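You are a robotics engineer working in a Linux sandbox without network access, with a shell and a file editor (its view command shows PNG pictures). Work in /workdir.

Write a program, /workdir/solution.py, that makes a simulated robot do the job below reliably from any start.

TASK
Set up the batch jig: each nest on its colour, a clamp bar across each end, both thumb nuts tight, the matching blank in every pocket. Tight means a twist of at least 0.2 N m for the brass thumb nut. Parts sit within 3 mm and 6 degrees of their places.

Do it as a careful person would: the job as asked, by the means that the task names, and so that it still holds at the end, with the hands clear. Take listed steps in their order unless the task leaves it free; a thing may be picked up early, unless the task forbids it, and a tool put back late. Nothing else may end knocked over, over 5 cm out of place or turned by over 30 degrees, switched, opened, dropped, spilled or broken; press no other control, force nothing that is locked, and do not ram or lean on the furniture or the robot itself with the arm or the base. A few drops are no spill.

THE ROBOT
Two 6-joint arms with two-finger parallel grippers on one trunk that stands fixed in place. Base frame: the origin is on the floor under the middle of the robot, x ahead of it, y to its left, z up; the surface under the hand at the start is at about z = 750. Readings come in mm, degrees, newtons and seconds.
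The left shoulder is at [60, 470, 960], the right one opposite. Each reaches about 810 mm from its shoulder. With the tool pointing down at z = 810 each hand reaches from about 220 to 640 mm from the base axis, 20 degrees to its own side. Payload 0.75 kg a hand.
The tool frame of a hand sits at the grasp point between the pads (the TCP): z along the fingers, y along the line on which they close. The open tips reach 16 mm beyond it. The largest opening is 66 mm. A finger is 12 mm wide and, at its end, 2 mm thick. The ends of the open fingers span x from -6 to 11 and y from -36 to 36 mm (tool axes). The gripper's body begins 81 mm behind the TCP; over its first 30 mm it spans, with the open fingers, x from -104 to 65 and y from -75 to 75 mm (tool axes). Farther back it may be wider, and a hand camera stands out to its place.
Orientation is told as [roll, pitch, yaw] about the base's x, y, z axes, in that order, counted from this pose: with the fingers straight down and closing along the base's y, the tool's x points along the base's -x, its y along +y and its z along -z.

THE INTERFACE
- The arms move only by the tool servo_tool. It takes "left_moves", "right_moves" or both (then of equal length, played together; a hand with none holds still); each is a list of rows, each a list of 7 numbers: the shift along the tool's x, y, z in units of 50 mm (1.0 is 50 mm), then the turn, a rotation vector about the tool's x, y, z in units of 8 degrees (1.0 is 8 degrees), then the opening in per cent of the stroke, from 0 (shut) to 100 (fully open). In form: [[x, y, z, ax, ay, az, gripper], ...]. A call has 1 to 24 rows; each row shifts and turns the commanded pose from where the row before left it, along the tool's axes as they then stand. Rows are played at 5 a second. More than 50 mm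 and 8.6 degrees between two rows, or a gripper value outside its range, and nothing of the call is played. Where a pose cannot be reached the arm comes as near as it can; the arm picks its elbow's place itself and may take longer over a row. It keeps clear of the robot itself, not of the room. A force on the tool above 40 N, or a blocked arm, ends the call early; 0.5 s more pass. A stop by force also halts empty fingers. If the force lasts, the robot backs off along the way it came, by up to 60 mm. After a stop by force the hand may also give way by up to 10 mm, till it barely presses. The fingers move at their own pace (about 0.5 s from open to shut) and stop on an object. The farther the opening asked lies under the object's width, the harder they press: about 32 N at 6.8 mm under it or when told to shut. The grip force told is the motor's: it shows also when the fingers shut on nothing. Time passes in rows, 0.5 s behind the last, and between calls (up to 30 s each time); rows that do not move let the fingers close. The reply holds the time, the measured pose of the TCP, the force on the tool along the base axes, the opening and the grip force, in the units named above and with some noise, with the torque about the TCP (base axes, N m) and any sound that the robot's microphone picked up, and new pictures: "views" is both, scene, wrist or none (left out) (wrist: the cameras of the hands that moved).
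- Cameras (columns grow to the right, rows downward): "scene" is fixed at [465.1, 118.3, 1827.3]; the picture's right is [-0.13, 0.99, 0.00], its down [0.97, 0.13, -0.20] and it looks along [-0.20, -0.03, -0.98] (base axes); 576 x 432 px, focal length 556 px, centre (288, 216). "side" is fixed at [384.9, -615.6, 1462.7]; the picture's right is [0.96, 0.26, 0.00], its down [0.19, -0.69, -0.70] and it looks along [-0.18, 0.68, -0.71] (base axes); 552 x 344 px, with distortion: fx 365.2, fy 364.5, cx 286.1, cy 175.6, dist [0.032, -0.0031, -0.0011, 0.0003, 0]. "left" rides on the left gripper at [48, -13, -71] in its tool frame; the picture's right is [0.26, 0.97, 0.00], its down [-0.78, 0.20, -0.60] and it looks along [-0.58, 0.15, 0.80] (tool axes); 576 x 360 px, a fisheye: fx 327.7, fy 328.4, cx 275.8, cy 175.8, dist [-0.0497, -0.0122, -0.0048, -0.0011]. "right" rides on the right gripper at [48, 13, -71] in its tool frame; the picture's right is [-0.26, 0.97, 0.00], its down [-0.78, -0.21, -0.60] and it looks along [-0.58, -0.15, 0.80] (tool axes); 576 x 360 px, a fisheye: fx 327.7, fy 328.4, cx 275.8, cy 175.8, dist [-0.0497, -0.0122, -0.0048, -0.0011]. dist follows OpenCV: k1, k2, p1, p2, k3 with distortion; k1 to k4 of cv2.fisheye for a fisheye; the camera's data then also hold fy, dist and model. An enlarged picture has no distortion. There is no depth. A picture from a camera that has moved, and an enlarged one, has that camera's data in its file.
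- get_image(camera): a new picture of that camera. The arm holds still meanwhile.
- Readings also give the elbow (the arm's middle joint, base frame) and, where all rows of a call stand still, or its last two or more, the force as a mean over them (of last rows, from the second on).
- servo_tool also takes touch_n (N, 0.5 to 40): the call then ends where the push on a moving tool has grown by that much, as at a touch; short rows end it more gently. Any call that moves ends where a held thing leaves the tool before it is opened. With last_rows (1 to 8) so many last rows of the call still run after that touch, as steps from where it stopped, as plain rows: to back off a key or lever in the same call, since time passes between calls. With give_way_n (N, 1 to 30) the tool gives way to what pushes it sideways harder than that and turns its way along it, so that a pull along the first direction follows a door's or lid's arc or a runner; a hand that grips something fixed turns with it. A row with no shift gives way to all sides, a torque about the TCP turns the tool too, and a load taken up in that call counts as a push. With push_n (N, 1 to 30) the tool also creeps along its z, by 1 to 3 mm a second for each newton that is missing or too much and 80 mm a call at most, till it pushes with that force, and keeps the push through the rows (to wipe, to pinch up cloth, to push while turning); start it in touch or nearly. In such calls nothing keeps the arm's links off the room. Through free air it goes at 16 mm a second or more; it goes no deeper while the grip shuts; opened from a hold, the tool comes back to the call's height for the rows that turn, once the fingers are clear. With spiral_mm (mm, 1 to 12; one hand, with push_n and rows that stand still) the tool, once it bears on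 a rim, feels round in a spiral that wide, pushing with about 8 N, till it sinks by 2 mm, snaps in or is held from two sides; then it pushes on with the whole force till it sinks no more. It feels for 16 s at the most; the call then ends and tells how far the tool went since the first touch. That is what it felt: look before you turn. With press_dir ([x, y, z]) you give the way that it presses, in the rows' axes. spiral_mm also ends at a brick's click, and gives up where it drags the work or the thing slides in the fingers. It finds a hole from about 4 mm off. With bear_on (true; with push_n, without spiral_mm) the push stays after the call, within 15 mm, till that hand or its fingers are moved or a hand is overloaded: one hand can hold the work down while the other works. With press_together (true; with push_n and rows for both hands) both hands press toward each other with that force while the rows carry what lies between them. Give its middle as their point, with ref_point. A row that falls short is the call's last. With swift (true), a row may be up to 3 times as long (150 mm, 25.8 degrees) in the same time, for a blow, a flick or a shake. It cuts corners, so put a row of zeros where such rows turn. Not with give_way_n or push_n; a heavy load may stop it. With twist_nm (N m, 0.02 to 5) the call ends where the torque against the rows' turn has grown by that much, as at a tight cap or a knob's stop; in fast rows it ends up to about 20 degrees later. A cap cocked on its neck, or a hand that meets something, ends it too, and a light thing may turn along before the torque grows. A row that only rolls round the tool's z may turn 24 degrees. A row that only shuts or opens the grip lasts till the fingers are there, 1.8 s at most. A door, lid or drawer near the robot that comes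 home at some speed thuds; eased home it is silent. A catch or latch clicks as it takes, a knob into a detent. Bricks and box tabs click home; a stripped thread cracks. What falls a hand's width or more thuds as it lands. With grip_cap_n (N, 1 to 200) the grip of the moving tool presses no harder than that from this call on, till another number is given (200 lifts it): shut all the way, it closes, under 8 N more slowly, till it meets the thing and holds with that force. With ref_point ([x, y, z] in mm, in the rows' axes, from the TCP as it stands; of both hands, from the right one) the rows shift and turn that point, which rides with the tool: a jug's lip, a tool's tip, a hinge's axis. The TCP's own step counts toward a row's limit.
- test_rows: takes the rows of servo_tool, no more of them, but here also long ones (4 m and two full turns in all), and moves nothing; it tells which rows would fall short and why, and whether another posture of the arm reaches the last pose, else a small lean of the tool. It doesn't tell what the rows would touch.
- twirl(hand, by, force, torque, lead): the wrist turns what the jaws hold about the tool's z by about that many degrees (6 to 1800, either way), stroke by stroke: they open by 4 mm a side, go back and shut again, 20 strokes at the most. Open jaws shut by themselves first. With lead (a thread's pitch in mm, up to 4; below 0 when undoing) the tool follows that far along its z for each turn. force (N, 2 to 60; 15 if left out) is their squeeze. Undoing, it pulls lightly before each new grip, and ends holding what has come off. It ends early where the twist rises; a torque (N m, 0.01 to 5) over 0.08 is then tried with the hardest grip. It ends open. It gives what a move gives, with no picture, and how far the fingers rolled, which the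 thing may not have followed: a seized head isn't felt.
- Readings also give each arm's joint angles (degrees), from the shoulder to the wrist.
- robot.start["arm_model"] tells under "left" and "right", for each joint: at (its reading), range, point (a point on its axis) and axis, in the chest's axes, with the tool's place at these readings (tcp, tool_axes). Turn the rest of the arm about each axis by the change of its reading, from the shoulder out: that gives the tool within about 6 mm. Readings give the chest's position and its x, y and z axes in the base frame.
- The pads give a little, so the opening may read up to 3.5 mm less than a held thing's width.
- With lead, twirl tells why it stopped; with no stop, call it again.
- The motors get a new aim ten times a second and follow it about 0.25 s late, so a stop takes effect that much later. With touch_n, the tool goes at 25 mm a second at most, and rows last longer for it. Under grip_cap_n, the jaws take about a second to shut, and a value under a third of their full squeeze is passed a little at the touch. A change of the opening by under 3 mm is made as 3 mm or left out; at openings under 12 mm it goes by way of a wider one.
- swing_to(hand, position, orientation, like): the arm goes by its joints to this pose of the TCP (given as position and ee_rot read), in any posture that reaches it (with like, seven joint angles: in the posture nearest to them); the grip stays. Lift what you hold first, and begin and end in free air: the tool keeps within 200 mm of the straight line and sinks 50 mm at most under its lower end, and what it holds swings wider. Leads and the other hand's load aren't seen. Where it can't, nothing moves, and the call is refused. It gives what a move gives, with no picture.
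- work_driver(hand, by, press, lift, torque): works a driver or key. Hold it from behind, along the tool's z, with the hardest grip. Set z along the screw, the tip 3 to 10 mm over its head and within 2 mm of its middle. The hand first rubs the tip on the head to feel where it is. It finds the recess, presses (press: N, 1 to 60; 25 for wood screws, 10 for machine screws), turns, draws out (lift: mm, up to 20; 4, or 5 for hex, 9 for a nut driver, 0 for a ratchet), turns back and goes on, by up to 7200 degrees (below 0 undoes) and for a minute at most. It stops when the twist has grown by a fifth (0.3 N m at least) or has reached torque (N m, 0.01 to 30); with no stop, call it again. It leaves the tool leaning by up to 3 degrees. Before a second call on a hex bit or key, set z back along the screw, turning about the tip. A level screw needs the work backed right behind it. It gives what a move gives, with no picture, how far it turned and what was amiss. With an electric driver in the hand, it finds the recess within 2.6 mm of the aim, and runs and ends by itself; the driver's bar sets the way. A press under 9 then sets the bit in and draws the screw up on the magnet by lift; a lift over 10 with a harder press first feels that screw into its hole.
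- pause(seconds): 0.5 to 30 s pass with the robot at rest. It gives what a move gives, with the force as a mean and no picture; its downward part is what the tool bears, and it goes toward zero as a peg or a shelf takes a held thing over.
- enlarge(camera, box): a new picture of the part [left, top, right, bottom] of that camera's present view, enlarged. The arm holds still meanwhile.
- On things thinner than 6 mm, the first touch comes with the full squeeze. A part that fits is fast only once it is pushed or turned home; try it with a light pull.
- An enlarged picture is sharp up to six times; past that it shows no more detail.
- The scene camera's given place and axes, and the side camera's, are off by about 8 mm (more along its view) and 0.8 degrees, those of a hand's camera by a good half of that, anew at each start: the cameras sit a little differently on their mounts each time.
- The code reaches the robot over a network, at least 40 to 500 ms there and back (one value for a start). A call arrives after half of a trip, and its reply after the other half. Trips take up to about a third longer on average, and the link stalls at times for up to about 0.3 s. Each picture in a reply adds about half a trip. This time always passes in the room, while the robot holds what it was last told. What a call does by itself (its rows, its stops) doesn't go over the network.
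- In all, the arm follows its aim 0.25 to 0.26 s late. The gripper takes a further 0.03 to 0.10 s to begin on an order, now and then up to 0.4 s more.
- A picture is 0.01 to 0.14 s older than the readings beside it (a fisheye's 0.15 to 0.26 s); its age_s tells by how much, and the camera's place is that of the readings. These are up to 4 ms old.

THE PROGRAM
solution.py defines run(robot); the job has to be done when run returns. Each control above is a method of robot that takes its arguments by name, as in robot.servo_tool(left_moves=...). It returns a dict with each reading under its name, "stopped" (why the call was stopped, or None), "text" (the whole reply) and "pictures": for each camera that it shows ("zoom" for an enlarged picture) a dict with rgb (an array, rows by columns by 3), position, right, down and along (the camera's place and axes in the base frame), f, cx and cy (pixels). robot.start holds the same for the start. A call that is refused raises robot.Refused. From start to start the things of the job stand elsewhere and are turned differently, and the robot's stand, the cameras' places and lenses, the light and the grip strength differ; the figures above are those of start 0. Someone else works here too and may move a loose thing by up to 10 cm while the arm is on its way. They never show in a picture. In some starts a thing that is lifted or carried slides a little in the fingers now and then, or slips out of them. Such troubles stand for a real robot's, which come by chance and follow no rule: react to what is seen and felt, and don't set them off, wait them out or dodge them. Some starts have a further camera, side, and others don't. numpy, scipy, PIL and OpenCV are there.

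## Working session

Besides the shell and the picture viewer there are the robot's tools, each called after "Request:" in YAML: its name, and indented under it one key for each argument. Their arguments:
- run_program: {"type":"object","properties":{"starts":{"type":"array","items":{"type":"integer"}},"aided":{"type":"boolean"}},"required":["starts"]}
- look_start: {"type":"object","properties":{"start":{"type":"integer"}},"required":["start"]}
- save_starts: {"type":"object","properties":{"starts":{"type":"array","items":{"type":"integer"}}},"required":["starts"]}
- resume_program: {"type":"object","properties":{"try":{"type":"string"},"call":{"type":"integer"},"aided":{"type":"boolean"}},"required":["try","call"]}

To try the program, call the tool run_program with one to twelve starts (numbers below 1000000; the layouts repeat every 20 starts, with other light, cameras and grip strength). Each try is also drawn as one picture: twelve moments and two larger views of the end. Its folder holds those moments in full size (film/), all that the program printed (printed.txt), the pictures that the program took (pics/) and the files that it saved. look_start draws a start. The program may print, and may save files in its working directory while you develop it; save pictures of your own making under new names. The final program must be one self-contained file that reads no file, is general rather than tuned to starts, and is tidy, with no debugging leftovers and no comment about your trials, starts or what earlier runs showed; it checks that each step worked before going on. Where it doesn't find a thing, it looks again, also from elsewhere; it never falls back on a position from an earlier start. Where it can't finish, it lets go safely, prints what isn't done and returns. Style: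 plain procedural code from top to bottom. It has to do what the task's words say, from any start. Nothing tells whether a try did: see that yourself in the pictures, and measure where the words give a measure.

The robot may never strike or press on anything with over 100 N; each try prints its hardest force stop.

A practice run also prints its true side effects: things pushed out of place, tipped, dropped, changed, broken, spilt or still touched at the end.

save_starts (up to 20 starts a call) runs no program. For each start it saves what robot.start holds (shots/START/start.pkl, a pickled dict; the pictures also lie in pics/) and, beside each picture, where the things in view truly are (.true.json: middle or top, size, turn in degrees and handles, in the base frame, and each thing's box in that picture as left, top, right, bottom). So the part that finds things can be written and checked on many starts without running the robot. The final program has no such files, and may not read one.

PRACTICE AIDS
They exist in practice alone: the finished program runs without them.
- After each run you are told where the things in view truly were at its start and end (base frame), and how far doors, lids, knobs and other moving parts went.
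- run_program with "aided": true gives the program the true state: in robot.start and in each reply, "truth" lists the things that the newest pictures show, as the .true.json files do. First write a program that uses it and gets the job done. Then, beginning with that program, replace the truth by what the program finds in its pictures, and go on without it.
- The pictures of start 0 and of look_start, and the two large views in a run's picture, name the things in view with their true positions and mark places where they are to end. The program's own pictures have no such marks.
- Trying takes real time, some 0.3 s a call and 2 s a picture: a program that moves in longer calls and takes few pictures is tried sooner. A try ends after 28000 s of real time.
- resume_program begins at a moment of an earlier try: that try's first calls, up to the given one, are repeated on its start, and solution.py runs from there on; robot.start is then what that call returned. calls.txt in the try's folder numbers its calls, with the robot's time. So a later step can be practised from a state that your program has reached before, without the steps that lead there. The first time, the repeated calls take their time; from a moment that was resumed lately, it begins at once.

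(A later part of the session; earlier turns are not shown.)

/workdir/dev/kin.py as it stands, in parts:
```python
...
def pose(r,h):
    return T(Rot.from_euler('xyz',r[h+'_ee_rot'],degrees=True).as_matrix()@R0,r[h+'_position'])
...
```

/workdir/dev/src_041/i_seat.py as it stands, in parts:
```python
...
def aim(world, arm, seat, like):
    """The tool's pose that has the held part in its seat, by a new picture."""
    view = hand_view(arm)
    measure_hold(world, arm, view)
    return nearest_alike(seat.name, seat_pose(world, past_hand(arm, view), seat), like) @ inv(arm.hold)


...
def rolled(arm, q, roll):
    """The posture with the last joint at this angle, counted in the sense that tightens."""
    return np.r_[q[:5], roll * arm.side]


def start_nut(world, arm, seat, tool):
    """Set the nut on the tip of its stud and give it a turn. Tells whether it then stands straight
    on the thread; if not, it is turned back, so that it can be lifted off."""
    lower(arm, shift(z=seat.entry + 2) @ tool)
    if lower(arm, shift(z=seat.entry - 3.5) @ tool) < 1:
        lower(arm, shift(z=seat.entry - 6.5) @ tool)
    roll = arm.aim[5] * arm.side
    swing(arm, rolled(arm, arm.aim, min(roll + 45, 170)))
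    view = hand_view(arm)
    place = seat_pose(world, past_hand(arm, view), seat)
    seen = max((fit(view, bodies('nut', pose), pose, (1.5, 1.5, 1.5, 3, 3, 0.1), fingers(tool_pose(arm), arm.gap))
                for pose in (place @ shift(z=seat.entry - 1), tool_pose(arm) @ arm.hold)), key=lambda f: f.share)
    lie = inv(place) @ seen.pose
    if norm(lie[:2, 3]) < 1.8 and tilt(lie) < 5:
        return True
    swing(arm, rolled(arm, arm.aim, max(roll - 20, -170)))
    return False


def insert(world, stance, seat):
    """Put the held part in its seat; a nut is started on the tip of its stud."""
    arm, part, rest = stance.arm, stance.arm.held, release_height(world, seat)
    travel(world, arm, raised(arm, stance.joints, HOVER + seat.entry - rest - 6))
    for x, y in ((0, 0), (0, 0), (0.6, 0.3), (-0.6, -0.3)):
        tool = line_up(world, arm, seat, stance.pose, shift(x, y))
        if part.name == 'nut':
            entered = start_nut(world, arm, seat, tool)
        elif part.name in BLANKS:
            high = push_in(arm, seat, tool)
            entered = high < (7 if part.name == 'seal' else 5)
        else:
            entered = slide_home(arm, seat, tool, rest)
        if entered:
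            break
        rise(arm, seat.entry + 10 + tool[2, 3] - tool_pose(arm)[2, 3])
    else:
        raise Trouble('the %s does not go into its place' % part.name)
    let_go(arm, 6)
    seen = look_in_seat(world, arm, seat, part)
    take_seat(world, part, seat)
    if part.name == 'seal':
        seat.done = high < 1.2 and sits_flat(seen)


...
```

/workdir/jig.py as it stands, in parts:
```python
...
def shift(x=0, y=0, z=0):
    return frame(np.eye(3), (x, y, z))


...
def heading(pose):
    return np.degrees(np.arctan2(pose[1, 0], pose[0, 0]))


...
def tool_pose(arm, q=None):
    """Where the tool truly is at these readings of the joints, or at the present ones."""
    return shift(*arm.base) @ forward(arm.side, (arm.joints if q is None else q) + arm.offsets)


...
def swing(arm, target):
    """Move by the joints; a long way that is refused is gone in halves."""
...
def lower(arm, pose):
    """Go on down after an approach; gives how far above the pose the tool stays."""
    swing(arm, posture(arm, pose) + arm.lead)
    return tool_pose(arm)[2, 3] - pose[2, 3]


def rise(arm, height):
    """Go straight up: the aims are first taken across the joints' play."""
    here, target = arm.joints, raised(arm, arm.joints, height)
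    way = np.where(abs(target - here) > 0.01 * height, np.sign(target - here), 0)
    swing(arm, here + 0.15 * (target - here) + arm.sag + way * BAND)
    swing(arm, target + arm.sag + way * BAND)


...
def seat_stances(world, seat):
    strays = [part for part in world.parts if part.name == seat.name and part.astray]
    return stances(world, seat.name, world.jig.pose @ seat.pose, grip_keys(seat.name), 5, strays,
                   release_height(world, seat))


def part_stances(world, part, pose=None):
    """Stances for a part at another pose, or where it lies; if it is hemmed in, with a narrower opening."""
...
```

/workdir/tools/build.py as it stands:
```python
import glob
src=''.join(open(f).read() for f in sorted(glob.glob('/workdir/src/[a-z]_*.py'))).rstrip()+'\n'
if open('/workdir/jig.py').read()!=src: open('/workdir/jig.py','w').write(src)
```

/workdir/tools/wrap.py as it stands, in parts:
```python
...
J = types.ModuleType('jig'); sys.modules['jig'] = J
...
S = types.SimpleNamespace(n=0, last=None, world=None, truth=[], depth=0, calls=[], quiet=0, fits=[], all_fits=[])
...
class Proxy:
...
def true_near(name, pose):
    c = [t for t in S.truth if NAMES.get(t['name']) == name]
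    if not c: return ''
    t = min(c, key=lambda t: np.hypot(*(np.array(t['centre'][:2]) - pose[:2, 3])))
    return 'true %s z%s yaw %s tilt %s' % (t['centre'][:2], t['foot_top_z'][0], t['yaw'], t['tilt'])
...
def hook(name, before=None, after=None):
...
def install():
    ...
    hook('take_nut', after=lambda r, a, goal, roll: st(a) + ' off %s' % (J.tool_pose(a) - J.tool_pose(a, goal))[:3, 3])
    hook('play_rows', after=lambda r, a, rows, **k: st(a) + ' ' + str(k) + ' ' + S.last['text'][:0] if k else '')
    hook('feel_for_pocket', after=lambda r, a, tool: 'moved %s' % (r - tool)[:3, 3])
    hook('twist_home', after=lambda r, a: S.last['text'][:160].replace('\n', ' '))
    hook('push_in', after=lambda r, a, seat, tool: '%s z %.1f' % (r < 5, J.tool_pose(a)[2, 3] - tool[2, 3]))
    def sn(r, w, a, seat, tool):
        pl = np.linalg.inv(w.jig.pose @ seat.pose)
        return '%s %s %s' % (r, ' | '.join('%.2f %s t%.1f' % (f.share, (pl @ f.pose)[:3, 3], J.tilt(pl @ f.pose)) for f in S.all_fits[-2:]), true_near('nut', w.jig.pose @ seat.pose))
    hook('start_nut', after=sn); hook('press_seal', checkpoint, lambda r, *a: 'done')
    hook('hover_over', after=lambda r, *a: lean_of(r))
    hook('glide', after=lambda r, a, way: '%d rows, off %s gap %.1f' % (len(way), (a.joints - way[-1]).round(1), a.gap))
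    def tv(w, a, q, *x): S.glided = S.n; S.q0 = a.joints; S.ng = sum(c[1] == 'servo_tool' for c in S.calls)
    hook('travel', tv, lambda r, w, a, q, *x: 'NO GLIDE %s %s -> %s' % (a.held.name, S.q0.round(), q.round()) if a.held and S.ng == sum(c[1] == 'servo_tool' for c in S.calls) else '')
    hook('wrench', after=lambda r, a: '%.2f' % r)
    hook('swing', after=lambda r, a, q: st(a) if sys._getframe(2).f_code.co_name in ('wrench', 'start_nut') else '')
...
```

Request:
resume_program:
  try: "043_start614"
  call: 258
  aided: true

```text
start 614: the program ran to its end; ended at 671 s after 447 calls; force stops 0; side effects: none; picture: runs/044_start614/film.png
truly, at the start (base frame, mm): jig plate middle [340.0, 190.0, 771.0], turned -90.0 degrees; red nest middle [311.0, 439.0, 755.0], turned -2.0 degrees; brass seal middle [228.0, 231.0, 762.0], turned -12.0 degrees; brass seal middle [254.0, -27.0, 762.0], turned 107.0 degrees; brass seal middle [306.0, 40.0, 762.0], turned 171.0 degrees; blue nest middle [322.0, 523.0, 755.0], turned -2.0 degrees; aluminium cube middle [387.0, -262.0, 762.0], turned -56.0 degrees; aluminium cube middle [213.0, 104.0, 762.0], turned -40.0 degrees; aluminium cube middle [235.0, 34.0, 762.0], turned -155.0 degrees; green nest middle [301.0, 363.0, 755.0], turned 0.0 degrees; copper hexagon middle [382.0, -160.0, 762.0], turned -1.0 degrees; copper hexagon middle [225.0, -83.0, 762.0], turned 17.0 degrees; copper hexagon middle [391.0, -10.0, 762.0], turned 33.0 degrees; clamp bar middle [327.0, -91.0, 755.0], turned 106.0 degrees; clamp bar middle [222.0, -247.0, 755.0], turned -76.0 degrees; brass thumb nut middle [332.0, -229.0, 760.0], turned 87.0 degrees
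truly, at the end (base frame, mm): jig plate middle [339.0, 190.0, 771.0], turned -90.0 degrees; red nest middle [294.0, 190.0, 769.0], turned -90.0 degrees; brass seal middle [228.0, 231.0, 762.0], turned -12.0 degrees; brass seal middle [254.0, -27.0, 762.0], turned 107.0 degrees; brass seal middle [306.0, 40.0, 762.0], turned 171.0 degrees; blue nest middle [339.0, 190.0, 769.0], turned -90.0 degrees; aluminium cube middle [387.0, -262.0, 762.0], turned -56.0 degrees; aluminium cube middle [213.0, 104.0, 762.0], turned -40.0 degrees; aluminium cube middle [235.0, 34.0, 762.0], turned -155.0 degrees; green nest middle [385.0, 190.0, 769.0], turned -90.0 degrees; copper hexagon middle [382.0, -160.0, 762.0], turned -1.0 degrees; copper hexagon middle [225.0, -83.0, 762.0], turned 17.0 degrees; copper hexagon middle [391.0, -10.0, 762.0], turned 33.0 degrees; clamp bar middle [340.0, 274.0, 779.0], turned 0.0 degrees; clamp bar middle [338.0, 106.0, 779.0], turned 0.0 degrees; brass thumb nut middle [285.0, 6.0, 760.0], turned 152.0 degrees
 705  670.6 END done 16/16 real 1143s cpu 25s
```

```bash
cd /workdir && cp dev/jig_041.py solution.py && grep "EXP\|TROUBLE\|STOPPED" runs/044*/log.txt | cut -c1-200
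```

```text
 285  314.0   EXP --- trial 0 0 0
 289  317.2   EXP touch tool [-0.1 -2.   7.5] q5 5.7 gap 24.2 F [-6.4, -10.9, 8.5] M -0.02 true [340.0, 106.0] z791.0 yaw -165.0 tilt 0
 293  320.1   EXP pulled tool [-0.  -1.6 10.4] q5 5.8 gap 24.2 F [-0.1, 1.6, -2.0] M -0.03 true [340.0, 107.0] z794.0 yaw -165.0 tilt 0
 303  328.0   EXP --- trial 0 0 5
 307  331.2   EXP touch tool [ 0.6 -0.2  8.8] q5 6.5 gap 24.2 F [-1.4, -5.8, 6.6] M 0.08 true [340.0, 106.0] z791.0 yaw -165.0 tilt 0
 310  333.4   EXP rolled tool [ 0.5 -0.   8.5] q5 11.1 gap 24.2 F [-2.4, -6.0, 5.6] M 0.14 true [340.0, 106.0] z791.0 yaw -170.0 tilt 0
 314  336.2   EXP pulled tool [ 0.5 -0.3  8.7] q5 11.2 gap 24.2 F [2.5, 3.2, -10.6] M 0.00 true [340.0, 106.0] z791.0 yaw -170.0 tilt 0
 317  338.5   EXP back tool [ 0.8 -1.7  9.2] q5 -4.6 gap 24.2 F [0.2, 0.4, -1.8] M -0.06 true [340.0, 106.0] z792.0 yaw -162.0 tilt 1
 325  344.8   EXP --- trial 0 0 10
 329  348.0   EXP touch tool [ 1.  -0.5  7.7] q5 8.0 gap 24.2 F [-0.3, -3.8, 10.4] M 0.00 true [340.0, 106.0] z791.0 yaw -170.0 tilt 0
 332  350.2   EXP rolled tool [ 0.1 -0.1  7.1] q5 17.5 gap 23.9 F [-0.2, -3.4, 7.2] M 0.05 true [340.0, 106.0] z791.0 yaw -179.0 tilt 0
 336  353.1   EXP pulled tool [ 0.1 -0.5  7.4] q5 17.4 gap 23.9 F [1.1, 0.4, -10.3] M -0.09 true [340.0, 106.0] z791.0 yaw -179.0 tilt 0
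 339  355.4   EXP back tool [ 0.7 -3.3  7.6] q5 -3.1 gap 22.6 F [-0.7, -1.6, -4.4] M -0.14 true [340.0, 106.0] z791.0 yaw -171.0 tilt 0
 343  358.2     TROUBLE in measure_hold : the nut has slipped
 394  406.9   EXP --- trial 0 0 0
 398  409.9   EXP touch tool [ 0.5 -0.5  6.7] q5 -56.6 gap 25.0 F [-0.5, -0.7, 8.4] M -0.00 true [340.0, 106.0] z791.0 yaw 179.0 tilt 0
 402  412.7   EXP pulled tool [ 0.8 -0.5 10.6] q5 -56.6 gap 25.0 F [0.0, 0.7, -2.4] M 0.06 true [340.0, 106.0] z795.0 yaw 179.0 tilt 0
 410  418.6   EXP --- trial 0 0 5
 414  421.6   EXP touch tool [ 0.4 -0.8  7.3] q5 -55.8 gap 25.0 F [-1.3, 0.0, 9.4] M -0.01 true [340.0, 106.0] z791.0 yaw 175.0 tilt 0
 417  423.7   EXP rolled tool [ 0.4 -0.8  7.1] q5 -60.7 gap 25.0 F [-0.6, 1.2, 9.0] M 0.06 true [340.0, 106.0] z791.0 yaw 169.0 tilt 0
 421  426.6   EXP pulled tool [ 0.2 -0.7  7.3] q5 -61.1 gap 25.0 F [3.3, -4.9, -14.5] M 0.02 true [340.0, 106.0] z791.0 yaw 169.0 tilt 0
 424  428.8   EXP back tool [ 0.7 -1.2 11.8] q5 -44.0 gap 24.4 F [0.7, -0.6, -2.3] M -0.05 true [340.0, 106.0] z795.0 yaw 179.0 tilt 1
 434  436.9   EXP --- trial 0 0 10
 438  439.9   EXP touch tool [ 0.6 -0.4  7.1] q5 -56.2 gap 24.4 F [-0.4, -0.7, 8.3] M -0.00 true [339.0, 106.0] z791.0 yaw 167.0 tilt 0
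 441  442.1   EXP rolled tool [ 0.6 -0.3  6.7] q5 -65.9 gap 24.4 F [-1.6, 0.2, 7.6] M 0.08 true [339.0, 106.0] z791.0 yaw 157.0 tilt 0
 445  445.0   EXP pulled tool [ 0.4 -0.4  6.9] q5 -65.9 gap 24.4 F [1.6, -2.6, -15.8] M -0.01 true [339.0, 106.0] z791.0 yaw 157.0 tilt 0
 448  447.3   EXP back tool [ 1.3  0.6 10.8] q5 -44.5 gap 24.2 F [0.7, 0.0, -3.2] M -0.04 true [339.0, 105.0] z794.0 yaw 172.0 tilt 2
 456  453.6   EXP --- trial 0 0 20
 460  456.6   EXP touch tool [1.2 0.8 7.7] q5 -56.1 gap 24.4 F [-0.8, 1.0, 9.2] M -0.07 true [339.0, 106.0] z791.0 yaw 168.0 tilt 0
 463  458.9   EXP rolled tool [1.7 0.2 7.3] q5 -76.1 gap 24.2 F [-1.5, 0.4, 7.1] M 0.06 true [339.0, 106.0] z791.0 yaw 148.0 tilt 0
 467  461.7   EXP pulled tool [1.5 0.3 7.5] q5 -76.1 gap 24.2 F [2.0, -1.9, -16.7] M 0.04 true [339.0, 106.0] z791.0 yaw 148.0 tilt 0
 470  464.2   EXP back tool [ 1.6  0.3 11.9] q5 -44.5 gap 24.2 F [-0.1, -1.1, -1.9] M -0.06 true [341.0, 105.0] z795.0 yaw 179.0 tilt 2
 478  470.5   EXP --- trial 1.5 0 10
 482  473.8   EXP touch tool [1.9 1.8 7.4] q5 -56.6 gap 24.2 F [-1.5, 1.4, 7.4] M -0.04 true [342.0, 110.0] z792.0 yaw 167.0 tilt 0
 485  475.9   EXP rolled tool [4.  2.  6.8] q5 -66.0 gap 24.2 F [0.0, 1.1, 9.1] M 0.02 true [343.0, 110.0] z791.0 yaw 157.0 tilt 3
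 489  478.8   EXP pulled tool [ 4.9  1.3 11.9] q5 -66.1 gap 24.2 F [1.3, -2.2, -1.3] M -0.00 true [344.0, 109.0] z796.0 yaw 157.0 tilt 4
 503  489.6   EXP --- trial -1.5 0 10
 507  492.5   EXP touch tool [0.9 0.3 8.8] q5 -54.6 gap 24.2 F [-1.2, 2.6, 8.2] M -0.03 true [339.0, 106.0] z791.0 yaw 166.0 tilt 0
 510  494.7   EXP rolled tool [ 1.2 -0.   8.4] q5 -64.0 gap 24.2 F [-0.2, 2.2, 8.4] M 0.11 true [339.0, 106.0] z791.0 yaw 157.0 tilt 0
 514  497.6   EXP pulled tool [1.1 0.1 8.6] q5 -64.3 gap 24.2 F [2.2, -0.4, -13.6] M 0.03 true [339.0, 106.0] z791.0 yaw 157.0 tilt 0
 517  499.9   EXP back tool [ 0.8  1.  11.3] q5 -43.0 gap 24.2 F [0.1, 0.9, -2.6] M -0.08 true [339.0, 105.0] z793.0 yaw 170.0 tilt 0
 529  509.6   EXP --- trial 0 1.5 10
 533  512.8   EXP touch tool [-0.6  0.6  7.3] q5 -55.7 gap 24.2 F [-2.6, 1.7, 9.4] M -0.02 true [339.0, 106.0] z791.0 yaw 159.0 tilt 0
 536  515.0   EXP rolled tool [-0.2  0.2  7. ] q5 -64.9 gap 24.2 F [-3.2, 0.6, 10.6] M 0.10 true [339.0, 106.0] z791.0 yaw 150.0 tilt 0
 540  517.8   EXP pulled tool [-0.5  0.2  7.2] q5 -64.9 gap 24.2 F [2.7, -3.2, -15.4] M 0.01 true [339.0, 106.0] z791.0 yaw 150.0 tilt 0
 543  520.1   EXP back tool [-0.5  3.2  9.2] q5 -43.6 gap 22.4 F [-0.8, 1.7, -3.2] M -0.07 true [339.0, 105.0] z791.0 yaw 162.0 tilt 5
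 547  523.0     TROUBLE in measure_hold : the nut has slipped
 593  573.0   EXP --- trial 2.5 0 10
 597  576.0   EXP touch tool [-1.4 -1.5  7.9] q5 114.1 gap 25.0 F [-1.4, 1.2, 9.8] M 0.05 true [336.0, 102.0] z792.0 yaw -30.0 tilt 1
 600  578.2   EXP rolled tool [-1.5 -1.3  7.7] q5 104.5 gap 25.0 F [-1.3, 1.3, 9.7] M 0.07 true [336.0, 102.0] z792.0 yaw -40.0 tilt 1
 604  581.1   EXP pulled tool [-1.8 -1.2 12.3] q5 104.5 gap 25.0 F [-0.3, -0.3, -3.1] M 0.03 true [336.0, 102.0] z797.0 yaw -40.0 tilt 1
 611  586.5   EXP --- trial -2.5 0 10
 615  589.6   EXP touch tool [-1.2 -1.9  7.3] q5 112.8 gap 25.0 F [-0.7, -0.2, 7.7] M 0.03 true [339.0, 106.0] z791.0 yaw -30.0 tilt 0
 618  591.8   EXP rolled tool [-1.1 -1.9  7.2] q5 102.7 gap 25.0 F [-0.9, -1.2, 9.7] M 0.03 true [339.0, 106.0] z791.0 yaw -40.0 tilt 0
 622  594.6   EXP pulled tool [-1.4 -1.9  7.4] q5 102.6 gap 25.0 F [2.6, -3.7, -15.2] M 0.02 true [339.0, 106.0] z791.0 yaw -40.0 tilt 0
 625  597.0   EXP back tool [-1.2 -2.1 12. ] q5 124.2 gap 24.7 F [-0.3, 0.2, -2.9] M -0.06 true [339.0, 106.0] z796.0 yaw -27.0 tilt 0
 637  606.0   EXP --- trial 0 2.5 10
 641  609.3   EXP touch tool [-0.1 -0.7  7.8] q5 112.9 gap 24.7 F [-0.8, 0.7, 10.3] M -0.01 true [337.0, 106.0] z792.0 yaw -38.0 tilt 0
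 644  611.5   EXP rolled tool [ 1.2 -1.4  7.4] q5 103.2 gap 24.7 F [1.1, -1.4, 6.7] M 0.05 true [339.0, 106.0] z791.0 yaw -50.0 tilt 0
 648  614.3   EXP pulled tool [ 1.1 -1.3  7.8] q5 103.3 gap 24.4 F [2.1, -3.6, -14.1] M 0.01 true [339.0, 106.0] z791.0 yaw -51.0 tilt 0
 651  616.6   EXP back tool [ 1.3 -1.9 14. ] q5 124.6 gap 24.4 F [0.3, 0.1, -2.1] M -0.05 true [339.0, 105.0] z798.0 yaw -31.0 tilt 0
 661  624.5   EXP --- trial 0 -2.5 10
 665  627.7   EXP touch tool [1.2 0.3 7.9] q5 112.6 gap 24.4 F [-1.5, 1.7, 9.8] M 0.03 true [342.0, 105.0] z792.0 yaw -43.0 tilt 0
 668  629.9   EXP rolled tool [ 0.9 -0.3  8.1] q5 102.8 gap 24.4 F [-1.7, 0.6, 7.3] M 0.06 true [341.0, 104.0] z792.0 yaw -53.0 tilt 0
 672  632.8   EXP pulled tool [ 0.7  0.2 12.3] q5 102.8 gap 24.4 F [0.0, -0.1, -2.6] M 0.04 true [341.0, 105.0] z797.0 yaw -53.0 tilt 0
 674  634.6   TROUBLE in insert : ENOUGH
```

```bash
cd /workdir && python - <<'E'
import sys; sys.path.insert(0,'tools')
from ed import sub, between
s=open('src/i_seat.py').read()
a=s.index('def start_nut('); b=s.index('def insert(')
s=s[:a]+'''def start_nut(arm, seat, tool, lean):
    """Set the nut on the tip of its stud, turn it a little and try it with a light pull. Tells whether
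    the thread has caught; it is then turned on, the less the more the hand leans."""
    lower(arm, shift(z=seat.entry + 2) @ tool)
    if lower(arm, shift(z=seat.entry - 3.5) @ tool) < 1:
        lower(arm, shift(z=seat.entry - 6.5) @ tool)
    roll = arm.aim[5] * arm.side
    swing(arm, rolled(arm, arm.aim, min(roll + 10, 171)))
    before = tool_pose(arm)[2, 3]
    rise(arm, 5)
    if tool_pose(arm)[2, 3] > before + 1.5:
        return False
    swing(arm, rolled(arm, arm.joints + arm.sag, min(roll + 45 - 0.7 * abs(lean), 171)))
    return True


'''+s[b:]
s=s.replace("start_nut(world, arm, seat, tool)","start_nut(arm, seat, tool, stance.lean)")
open('src/i_seat.py','w').write(s)
s=open('tools/wrap.py').read()
a=s.index("    def sn(r, w, a, seat, tool):"); b=s.index("    hook('start_nut'")
s=s[:a]+"    def sn(r, a, seat, tool, lean): return '%s lean %s off %s %s' % (r, lean, (J.tool_pose(a) - tool)[:3, 3], true_near('nut', S.world.jig.pose @ seat.pose))\n    def rs(a, h): S.z0 = J.tool_pose(a)[2, 3]\n    hook('rise', rs, lambda r, a, h: 'PULL %.2f F %s' % (J.tool_pose(a)[2, 3] - S.z0, S.last[a.name + '_wrist_force']) if h == 5 else '')\n"+s[b:]
open('tools/wrap.py','w').write(s)
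E
cat > tools/an101.py <<'E'
from dv import *
for n in (108,251,282):
    w=pickle.load(open('/workdir/runs/043_start612/ck/%04d.pkl'%n,'rb'))
    print('ck',n,'doubt',w.doubt,'jig',w.jig.pose[:3,3],heading(w.jig.pose),[a.base for a in w.arms])
    for p in w.parts:
        if 'nest' in p.name: print('  ',p.name,p.pose[:3,3],heading(p.pose),bool(p.seat), {k:round(v.cost,2) for k,v in part_stances(w,p).items()} if not p.seat else '')
    seat=next(s for s in w.seats if s.name=='red nest')
    print('  seat',{k:round(v.cost,2) for k,v in seat_stances(w,seat).items()})
E
cd tools && python an101.py
```

```text
ck 108 doubt 0 jig [304.69 134.72 750.04] -88.23680325010464 [array([ -9.16, -10.19,  -1.87]), array([ -6.72, -13.75,   0.66])]
   blue nest [312.12 434.   750.  ] 3.316673392661935 False {('left', 'sides', 0, 0): np.float64(0.5), ('left', 'sides', 0, -24): np.float64(0.7), ('left', 'sides', 0, -45): np.float64(0.91), ('left', 'sides', 0, -70): np.float64(1.48), ('left', 'sides', 8, 0): np.float64(1.74), ('left', 'sides', -8, 0): np.float64(0.01), ('left', 'sides', -8, -24): np.float64(0.0), ('left', 'sides', -8, -45): np.float64(0.0), ('left', 'sides', -8, -70): np.float64(0.0), ('left', 'sides', -16, 0): np.float64(0.0), ('left', 'sides', -16, -24): np.float64(0.0), ('left', 'sides', -16, -45): np.float64(0.0), ('left', 'sides', -16, -70): np.float64(0.0), ('left', 'sides', -23, 0): np.float64(0.0), ('left', 'sides', -23, -24): np.float64(0.0), ('left', 'sides', -23, -45): np.float64(0.0), ('left', 'sides', -23, -70): np.float64(0.3), ('left', 'sides', -29, 0): np.float64(0.0), ('left', 'sides', -29, -24): np.float64(0.0), ('left', 'sides', -29, -45): np.float64(0.0), ('left', 'sides', -29, -70): np.float64(1.3), ('left', 'sides', 35, 0): np.float64(0.69), ('left',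 'sides', 35, -24): np.float64(1.85), ('left', 'sides', 40, 0): np.float64(0.52)}
   green nest [349.48 136.06 764.64] -88.23680325010464 True 
   red nest [311.34 361.98 750.  ] 177.4020774351973 False {('left', 'sides', 0, 0): np.float64(0.38), ('left', 'sides', 0, -24): np.float64(0.56), ('left', 'sides', 0, -45): np.float64(0.73), ('left', 'sides', 0, -70): np.float64(1.22), ('left', 'sides', 8, 0): np.float64(1.32), ('left', 'sides', 8, -24): np.float64(1.42), ('left', 'sides', 8, -45): np.float64(1.51), ('left', 'sides', 8, -70): np.float64(1.61), ('left', 'sides', -8, 0): np.float64(0.0), ('left', 'sides', -8, -24): np.float64(0.0), ('left', 'sides', -8, -45): np.float64(0.0), ('left', 'sides', -8, -70): np.float64(0.0), ('left', 'sides', 16, 0): np.float64(1.73), ('left', 'sides', 16, -24): np.float64(1.8), ('left', 'sides', 16, -45): np.float64(1.85), ('left', 'sides', 16, -70): np.float64(1.92), ('left', 'sides', -16, 0): np.float64(0.0), ('left', 'sides', -16, -24): np.float64(0.0), ('left', 'sides', -16, -45): np.float64(0.0), ('left', 'sides', -16, -70): np.float64(0.0), ('left', 'sides', 23, 0): np.float64(1.98), ('left', 'sides', 23, -24): np.float64(2.02), ('left', 'sides', 23, -45): np.float64(2.06), ('left', 'sides', 23, -70): np.float64(2.4), ('left', 'sides', -23, 0): np.float64(0.0), ('left', 'sides', -23, -24): np.float64(0.0), ('left', 'sides', -23, -45): np.float64(0.0), ('left', 'sides', -23, -70): np.float64(0.3), ('left', 'sides', 29, 0): np.float64(2.14), ('left', 'sides', 29, -24): np.float64(2.17), ('left', 'sides', 29, -45): np.float64(2.18), ('left', 'sides', -29, 0): np.float64(0.0), ('left', 'sides', -29, -24): np.float64(0.0), ('left', 'sides', -29, -45): np.float64(0.0), ('left', 'sides', -29, -70): np.float64(1.3), ('left', 'sides', 35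, 0): np.float64(0.93), ('left', 'sides', 35, -24): np.float64(3.58), ('left', 'sides', 40, 0): np.float64(0.58)}
  seat {}
ck 251 doubt 0 jig [304.69 134.72 750.04] -88.23680325010464 [array([ -9.16, -10.19,  -1.87]), array([ -6.72, -13.75,   0.66])]
   blue nest [312.12 434.   750.  ] 3.316673392661935 False {('left', 'sides', 0, 0): np.float64(0.5), ('left', 'sides', 0, -24): np.float64(0.7), ('left', 'sides', 0, -45): np.float64(0.91), ('left', 'sides', 0, -70): np.float64(1.48), ('left', 'sides', 8, 0): np.float64(1.74), ('left', 'sides', -8, 0): np.float64(0.01), ('left', 'sides', -8, -24): np.float64(0.0), ('left', 'sides', -8, -45): np.float64(0.0), ('left', 'sides', -8, -70): np.float64(0.0), ('left', 'sides', -16, 0): np.float64(0.0), ('left', 'sides', -16, -24): np.float64(0.0), ('left', 'sides', -16, -45): np.float64(0.0), ('left', 'sides', -16, -70): np.float64(0.0), ('left', 'sides', -23, 0): np.float64(0.0), ('left', 'sides', -23, -24): np.float64(0.0), ('left', 'sides', -23, -45): np.float64(0.0), ('left', 'sides', -23, -70): np.float64(0.3), ('left', 'sides', -29, 0): np.float64(0.0), ('left', 'sides', -29, -24): np.float64(0.0), ('left', 'sides', -29, -45): np.float64(0.0), ('left', 'sides', -29, -70): np.float64(1.3), ('left', 'sides', 35, 0): np.float64(0.69), ('left', 'sides', 35, -24): np.float64(1.85), ('left', 'sides', 40, 0): np.float64(0.52)}
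   green nest [349.48 136.06 764.64] -88.23680325010464 True 
   red nest [311.34 361.98 750.  ] 177.4020774351973 False {('left', 'sides', 0, 0): np.float64(0.38), ('left', 'sides', 0, -24): np.float64(0.56), ('left', 'sides', 0, -45): np.float64(0.73), ('left', 'sides', 0, -70): np.float64(1.22), ('left', 'sides', 8, 0): np.float64(1.32), ('left', 'sides', 8, -24): np.float64(1.42), ('left', 'sides', 8, -45): np.float64(1.51), ('left', 'sides', 8, -70): np.float64(1.61), ('left', 'sides', -8, 0): np.float64(0.0), ('left', 'sides', -8, -24): np.float64(0.0), ('left', 'sides', -8, -45): np.float64(0.0), ('left', 'sides', -8, -70): np.float64(0.0), ('left', 'sides', 16, 0): np.float64(1.73), ('left', 'sides', 16, -24): np.float64(1.8), ('left', 'sides', 16, -45): np.float64(1.85), ('left', 'sides', 16, -70): np.float64(1.92), ('left', 'sides', -16, 0): np.float64(0.0), ('left', 'sides', -16, -24): np.float64(0.0), ('left', 'sides', -16, -45): np.float64(0.0), ('left', 'sides', -16, -70): np.float64(0.0), ('left', 'sides', 23, 0): np.float64(1.98), ('left', 'sides', 23, -24): np.float64(2.02), ('left', 'sides', 23, -45): np.float64(2.06), ('left', 'sides', 23, -70): np.float64(2.4), ('left', 'sides', -23, 0): np.float64(0.0), ('left', 'sides', -23, -24): np.float64(0.0), ('left', 'sides', -23, -45): np.float64(0.0), ('left', 'sides', -23, -70): np.float64(0.3), ('left', 'sides', 29, 0): np.float64(2.14), ('left', 'sides', 29, -24): np.float64(2.17), ('left', 'sides', 29, -45): np.float64(2.18), ('left', 'sides', -29, 0): np.float64(0.0), ('left', 'sides', -29, -24): np.float64(0.0), ('left', 'sides', -29, -45): np.float64(0.0), ('left', 'sides', -29, -70): np.float64(1.3), ('left', 'sides', 35, 0): np.float64(0.93), ('left', 'sides', 35, -24): np.float64(3.58), ('left', 'sides',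 40, 0): np.float64(0.58)}
  seat {}
ck 282 doubt 0.3 jig [304.83 135.7  750.  ] -88.16762034272331 [array([ -9.16, -10.19,  -1.87]), array([ -6.72, -13.75,   0.66])]
   green nest [349.8  137.14 764.  ] -88.16762034272331 True 
   blue nest [312.13 434.14 750.  ] 3.3079910913418598 False {('left', 'sides', 0, 0): np.float64(0.67), ('left', 'sides', 0, -24): np.float64(0.89), ('left', 'sides', 0, -45): np.float64(1.06), ('left', 'sides', 0, -70): np.float64(1.67), ('left', 'sides', 8, 0): np.float64(1.85), ('left', 'sides', -8, 0): np.float64(0.11), ('left', 'sides', -8, -24): np.float64(0.19), ('left', 'sides', -8, -45): np.float64(0.16), ('left', 'sides', -8, -70): np.float64(0.28), ('left', 'sides', -16, 0): np.float64(0.18), ('left', 'sides', -16, -24): np.float64(0.02), ('left', 'sides', -16, -45): np.float64(0.24), ('left', 'sides', -16, -70): np.float64(0.13), ('left', 'sides', -23, 0): np.float64(0.02), ('left', 'sides', -23, -24): np.float64(0.05), ('left', 'sides', -23, -45): np.float64(0.2), ('left', 'sides', -23, -70): np.float64(0.47), ('left', 'sides', -29, 0): np.float64(0.09), ('left', 'sides', -29, -24): np.float64(0.16), ('left', 'sides', -29, -45): np.float64(0.29), ('left', 'sides', -29, -70): np.float64(1.54), ('left', 'sides', 35, 0): np.float64(0.7), ('left', 'sides', 35, -24): np.float64(2.07), ('left', 'sides', 40, 0): np.float64(0.53), ('left', 'web', 0, -23.5): np.float64(1.14), ('left', 'web', 0, 23.5): np.float64(1.01), ('left', 'web', 8, -23.5): np.float64(0.9), ('left', 'web', 8, 23.5): np.float64(0.86), ('left', 'web', -8, -23.5): np.float64(0.94), ('left', 'web', -8, 23.5): np.float64(1.01), ('left', 'web', 16, -23.5): np.float64(0.78), ('left', 'web', 16, 23.5): np.float64(0.78), ('left', 'web', -16, -23.5): np.float64(0.62), ('left', 'web',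 -16, 23.5): np.float64(0.88), ('left', 'web', 23, -23.5): np.float64(0.75), ('left', 'web', 23, 23.5): np.float64(0.85), ('left', 'web', -23, -23.5): np.float64(0.7), ('left', 'web', -23, 23.5): np.float64(0.75)}
   red nest [311.35 362.08 750.  ] 177.38657807751696 False {('left', 'sides', 0, 0): np.float64(0.46), ('left', 'sides', 0, -24): np.float64(0.85), ('left', 'sides', 0, -45): np.float64(0.82), ('left', 'sides', 0, -70): np.float64(1.35), ('left', 'sides', 8, 0): np.float64(1.4), ('left', 'sides', 8, -24): np.float64(1.47), ('left', 'sides', 8, -45): np.float64(1.54), ('left', 'sides', 8, -70): np.float64(1.8), ('left', 'sides', -8, 0): np.float64(0.13), ('left', 'sides', -8, -24): np.float64(0.16), ('left', 'sides', -8, -45): np.float64(0.13), ('left', 'sides', -8, -70): np.float64(0.22), ('left', 'sides', 16, 0): np.float64(2.03), ('left', 'sides', 16, -24): np.float64(1.88), ('left', 'sides', 16, -45): np.float64(2.12), ('left', 'sides', 16, -70): np.float64(2.0), ('left', 'sides', -16, 0): np.float64(0.15), ('left', 'sides', -16, -24): np.float64(0.28), ('left', 'sides', -16, -45): np.float64(0.06), ('left', 'sides', -16, -70): np.float64(0.18), ('left', 'sides', 23, 0): np.float64(2.06), ('left', 'sides', 23, -24): np.float64(2.23), ('left', 'sides', 23, -45): np.float64(2.15), ('left', 'sides', 23, -70): np.float64(2.53), ('left', 'sides', -23, 0): np.float64(0.04), ('left', 'sides', -23, -24): np.float64(0.29), ('left', 'sides', -23, -45): np.float64(0.12), ('left', 'sides', -23, -70): np.float64(0.47), ('left', 'sides', 29, 0): np.float64(2.2), ('left', 'sides', 29, -24): np.float64(2.32), ('left', 'sides', 29, -45): np.float64(2.31), ('left', 'sides', -29, 0): np.float64(0.11), ('left', 'sides', -29, -24): np.float64(0.25), ('left', 'sides', -29, -45):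 np.float64(0.02), ('left', 'sides', -29, -70): np.float64(0.57), ('left', 'sides', 35, 0): np.float64(1.14), ('left', 'sides', 35, -24): np.float64(3.71), ('left', 'sides', 40, 0): np.float64(0.61), ('left', 'web', 0, -23.5): np.float64(0.82), ('left', 'web', 0, 23.5): np.float64(1.07), ('left', 'web', 8, -23.5): np.float64(0.94), ('left', 'web', 8, 23.5): np.float64(0.66), ('left', 'web', -8, -23.5): np.float64(0.75), ('left', 'web', -8, 23.5): np.float64(0.92), ('left', 'web', 16, -23.5): np.float64(0.84), ('left', 'web', 16, 23.5): np.float64(0.78), ('left', 'web', -16, -23.5): np.float64(0.65), ('left', 'web', -16, 23.5): np.float64(0.69), ('left', 'web', 23, -23.5): np.float64(0.76), ('left', 'web', 23, 23.5): np.float64(0.89), ('left', 'web', -23, -23.5): np.float64(0.86), ('left', 'web', -23, 23.5): np.float64(0.72)}
  seat {('left', 'sides', 0, 0): np.float64(0.26), ('left', 'sides', 0, -24): np.float64(0.04), ('left', 'sides', 0, -45): np.float64(0.02), ('left', 'sides', 0, -70): np.float64(0.44), ('left', 'sides', 8, 0): np.float64(0.13), ('left', 'sides', 8, -24): np.float64(0.3), ('left', 'sides', 8, -45): np.float64(0.36), ('left', 'sides', 8, -70): np.float64(1.87), ('left', 'sides', -8, 0): np.float64(0.21), ('left', 'sides', -8, -24): np.float64(0.26), ('left', 'sides', -8, -45): np.float64(0.3), ('left', 'sides', -8, -70): np.float64(1.36), ('left', 'sides', 16, 0): np.float64(0.66), ('left', 'sides', 16, -24): np.float64(0.64), ('left', 'sides', 16, -45): np.float64(0.63), ('left', 'sides', 16, -70): np.float64(2.02), ('left', 'sides', -16, 0): np.float64(0.31), ('left', 'sides', -16, -24): np.float64(0.19), ('left', 'sides', -16, -45): np.float64(0.22), ('left', 'sides', -16, -70): np.float64(0.46), ('left', 'sides', 23, 0): np.float64(0.76), ('left',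 'sides', 23, -24): np.float64(0.9), ('left', 'sides', 23, -45): np.float64(0.91), ('left', 'sides', 23, -70): np.float64(2.24), ('left', 'sides', -23, 0): np.float64(0.3), ('left', 'sides', -23, -24): np.float64(0.06), ('left', 'sides', -23, -45): np.float64(0.37), ('left', 'sides', -23, -70): np.float64(0.58), ('left', 'sides', 29, 0): np.float64(0.9), ('left', 'sides', 29, -24): np.float64(0.93), ('left', 'sides', 29, -45): np.float64(1.27), ('left', 'sides', 29, -70): np.float64(1.25), ('left', 'sides', -29, 0): np.float64(0.07), ('left', 'sides', -29, -24): np.float64(0.26), ('left', 'sides', -29, -45): np.float64(1.32), ('left', 'sides', -29, -70): np.float64(0.34), ('left', 'sides', 35, 0): np.float64(1.03), ('left', 'sides', 35, -24): np.float64(1.03), ('left', 'sides', 35, -45): np.float64(2.21), ('left', 'sides', 35, -70): np.float64(1.19), ('left', 'sides', 40, 0): np.float64(1.0), ('left', 'sides', 40, -24): np.float64(0.99), ('left', 'sides', 40, -70): np.float64(1.59), ('right', 'sides', 0, -70): np.float64(1.58), ('right', 'sides', 8, -45): np.float64(0.34), ('right', 'sides', 8, -70): np.float64(1.49), ('right', 'sides', -8, -45): np.float64(0.44), ('right', 'sides', -8, -70): np.float64(1.73), ('right', 'sides', 16, -24): np.float64(0.05), ('right', 'sides', 16, -45): np.float64(0.04), ('right', 'sides', 16, -70): np.float64(1.61), ('right', 'sides', -16, -24): np.float64(0.19), ('right', 'sides', -16, -45): np.float64(0.16), ('right', 'sides', -16, -70): np.float64(0.57), ('right', 'sides', 23, 0): np.float64(0.27), ('right', 'sides', 23, -24): np.float64(0.2), ('right', 'sides', 23, -45): np.float64(0.09), ('right', 'sides', 23, -70): np.float64(1.49), ('right', 'sides', -23, 0): np.float64(0.26), ('right', 'sides', -23, -24): np.float64(0.19), ('right',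 'sides', -23, -45): np.float64(0.65), ('right', 'sides', -23, -70): np.float64(0.61), ('right', 'sides', 29, 0): np.float64(0.13), ('right', 'sides', 29, -24): np.float64(0.09), ('right', 'sides', 29, -45): np.float64(0.6), ('right', 'sides', 29, -70): np.float64(0.95), ('right', 'sides', -29, 0): np.float64(0.36), ('right', 'sides', -29, -24): np.float64(0.44), ('right', 'sides', -29, -45): np.float64(1.67), ('right', 'sides', -29, -70): np.float64(1.06), ('right', 'sides', 35, 0): np.float64(0.37), ('right', 'sides', 35, -24): np.float64(0.68), ('right', 'sides', 35, -45): np.float64(2.18), ('right', 'sides', 35, -70): np.float64(1.34), ('right', 'sides', 40, 0): np.float64(0.86), ('right', 'sides', 40, -24): np.float64(1.36), ('right', 'sides', 40, -70): np.float64(1.91)}
```

```bash
cd /workdir; ls; python tools/build.py; awk 'length>120' jig.py; wc -l jig.py; diff jig.py dev/jig_041.py; cmp solution.py dev/jig_041.py && echo same
```

```text
__pycache__
dev
dev_solution.py
jig.py
pics
resume.txt
runs
shots
solution.py
src
start0
tools
view
1866 jig.py
1613,1615c1613,1615
< def start_nut(arm, seat, tool, lean):
<     """Set the nut on the tip of its stud, turn it a little and try it with a light pull. Tells whether
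<     the thread has caught; it is then turned on, the less the more the hand leans."""
---
> def start_nut(world, arm, seat, tool):
>     """Set the nut on the tip of its stud and give it a turn. Tells whether it then stands straight
>     on the thread; if not, it is turned back, so that it can be lifted off."""
1620,1626c1620,1629
<     swing(arm, rolled(arm, arm.aim, min(roll + 10, 171)))
<     before = tool_pose(arm)[2, 3]
<     rise(arm, 5)
<     if tool_pose(arm)[2, 3] > before + 1.5:
<         return False
<     swing(arm, rolled(arm, arm.joints + arm.sag, min(roll + 45 - 0.7 * abs(lean), 171)))
<     return True
---
>     swing(arm, rolled(arm, arm.aim, min(roll + 45, 170)))
>     view = hand_view(arm)
>     place = seat_pose(world, past_hand(arm, view), seat)
>     seen = max((fit(view, bodies('nut', pose), pose, (1.5, 1.5, 1.5, 3, 3, 0.1), fingers(tool_pose(arm), arm.gap))
>                 for pose in (place @ shift(z=seat.entry - 1), tool_pose(arm) @ arm.hold)), key=lambda f: f.share)
>     lie = inv(place) @ seen.pose
>     if norm(lie[:2, 3]) < 1.8 and tilt(lie) < 5:
>         return True
>     swing(arm, rolled(arm, arm.aim, max(roll - 20, -170)))
>     return False
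1636c1639
<             entered = start_nut(arm, seat, tool, stance.lean)
---
>             entered = start_nut(world, arm, seat, tool)
1819c1822
<         if arm.held and arm.gap < 3:
---
>         if arm.held and not grips(arm, arm.origin.width, arm.held.astray):
same
```

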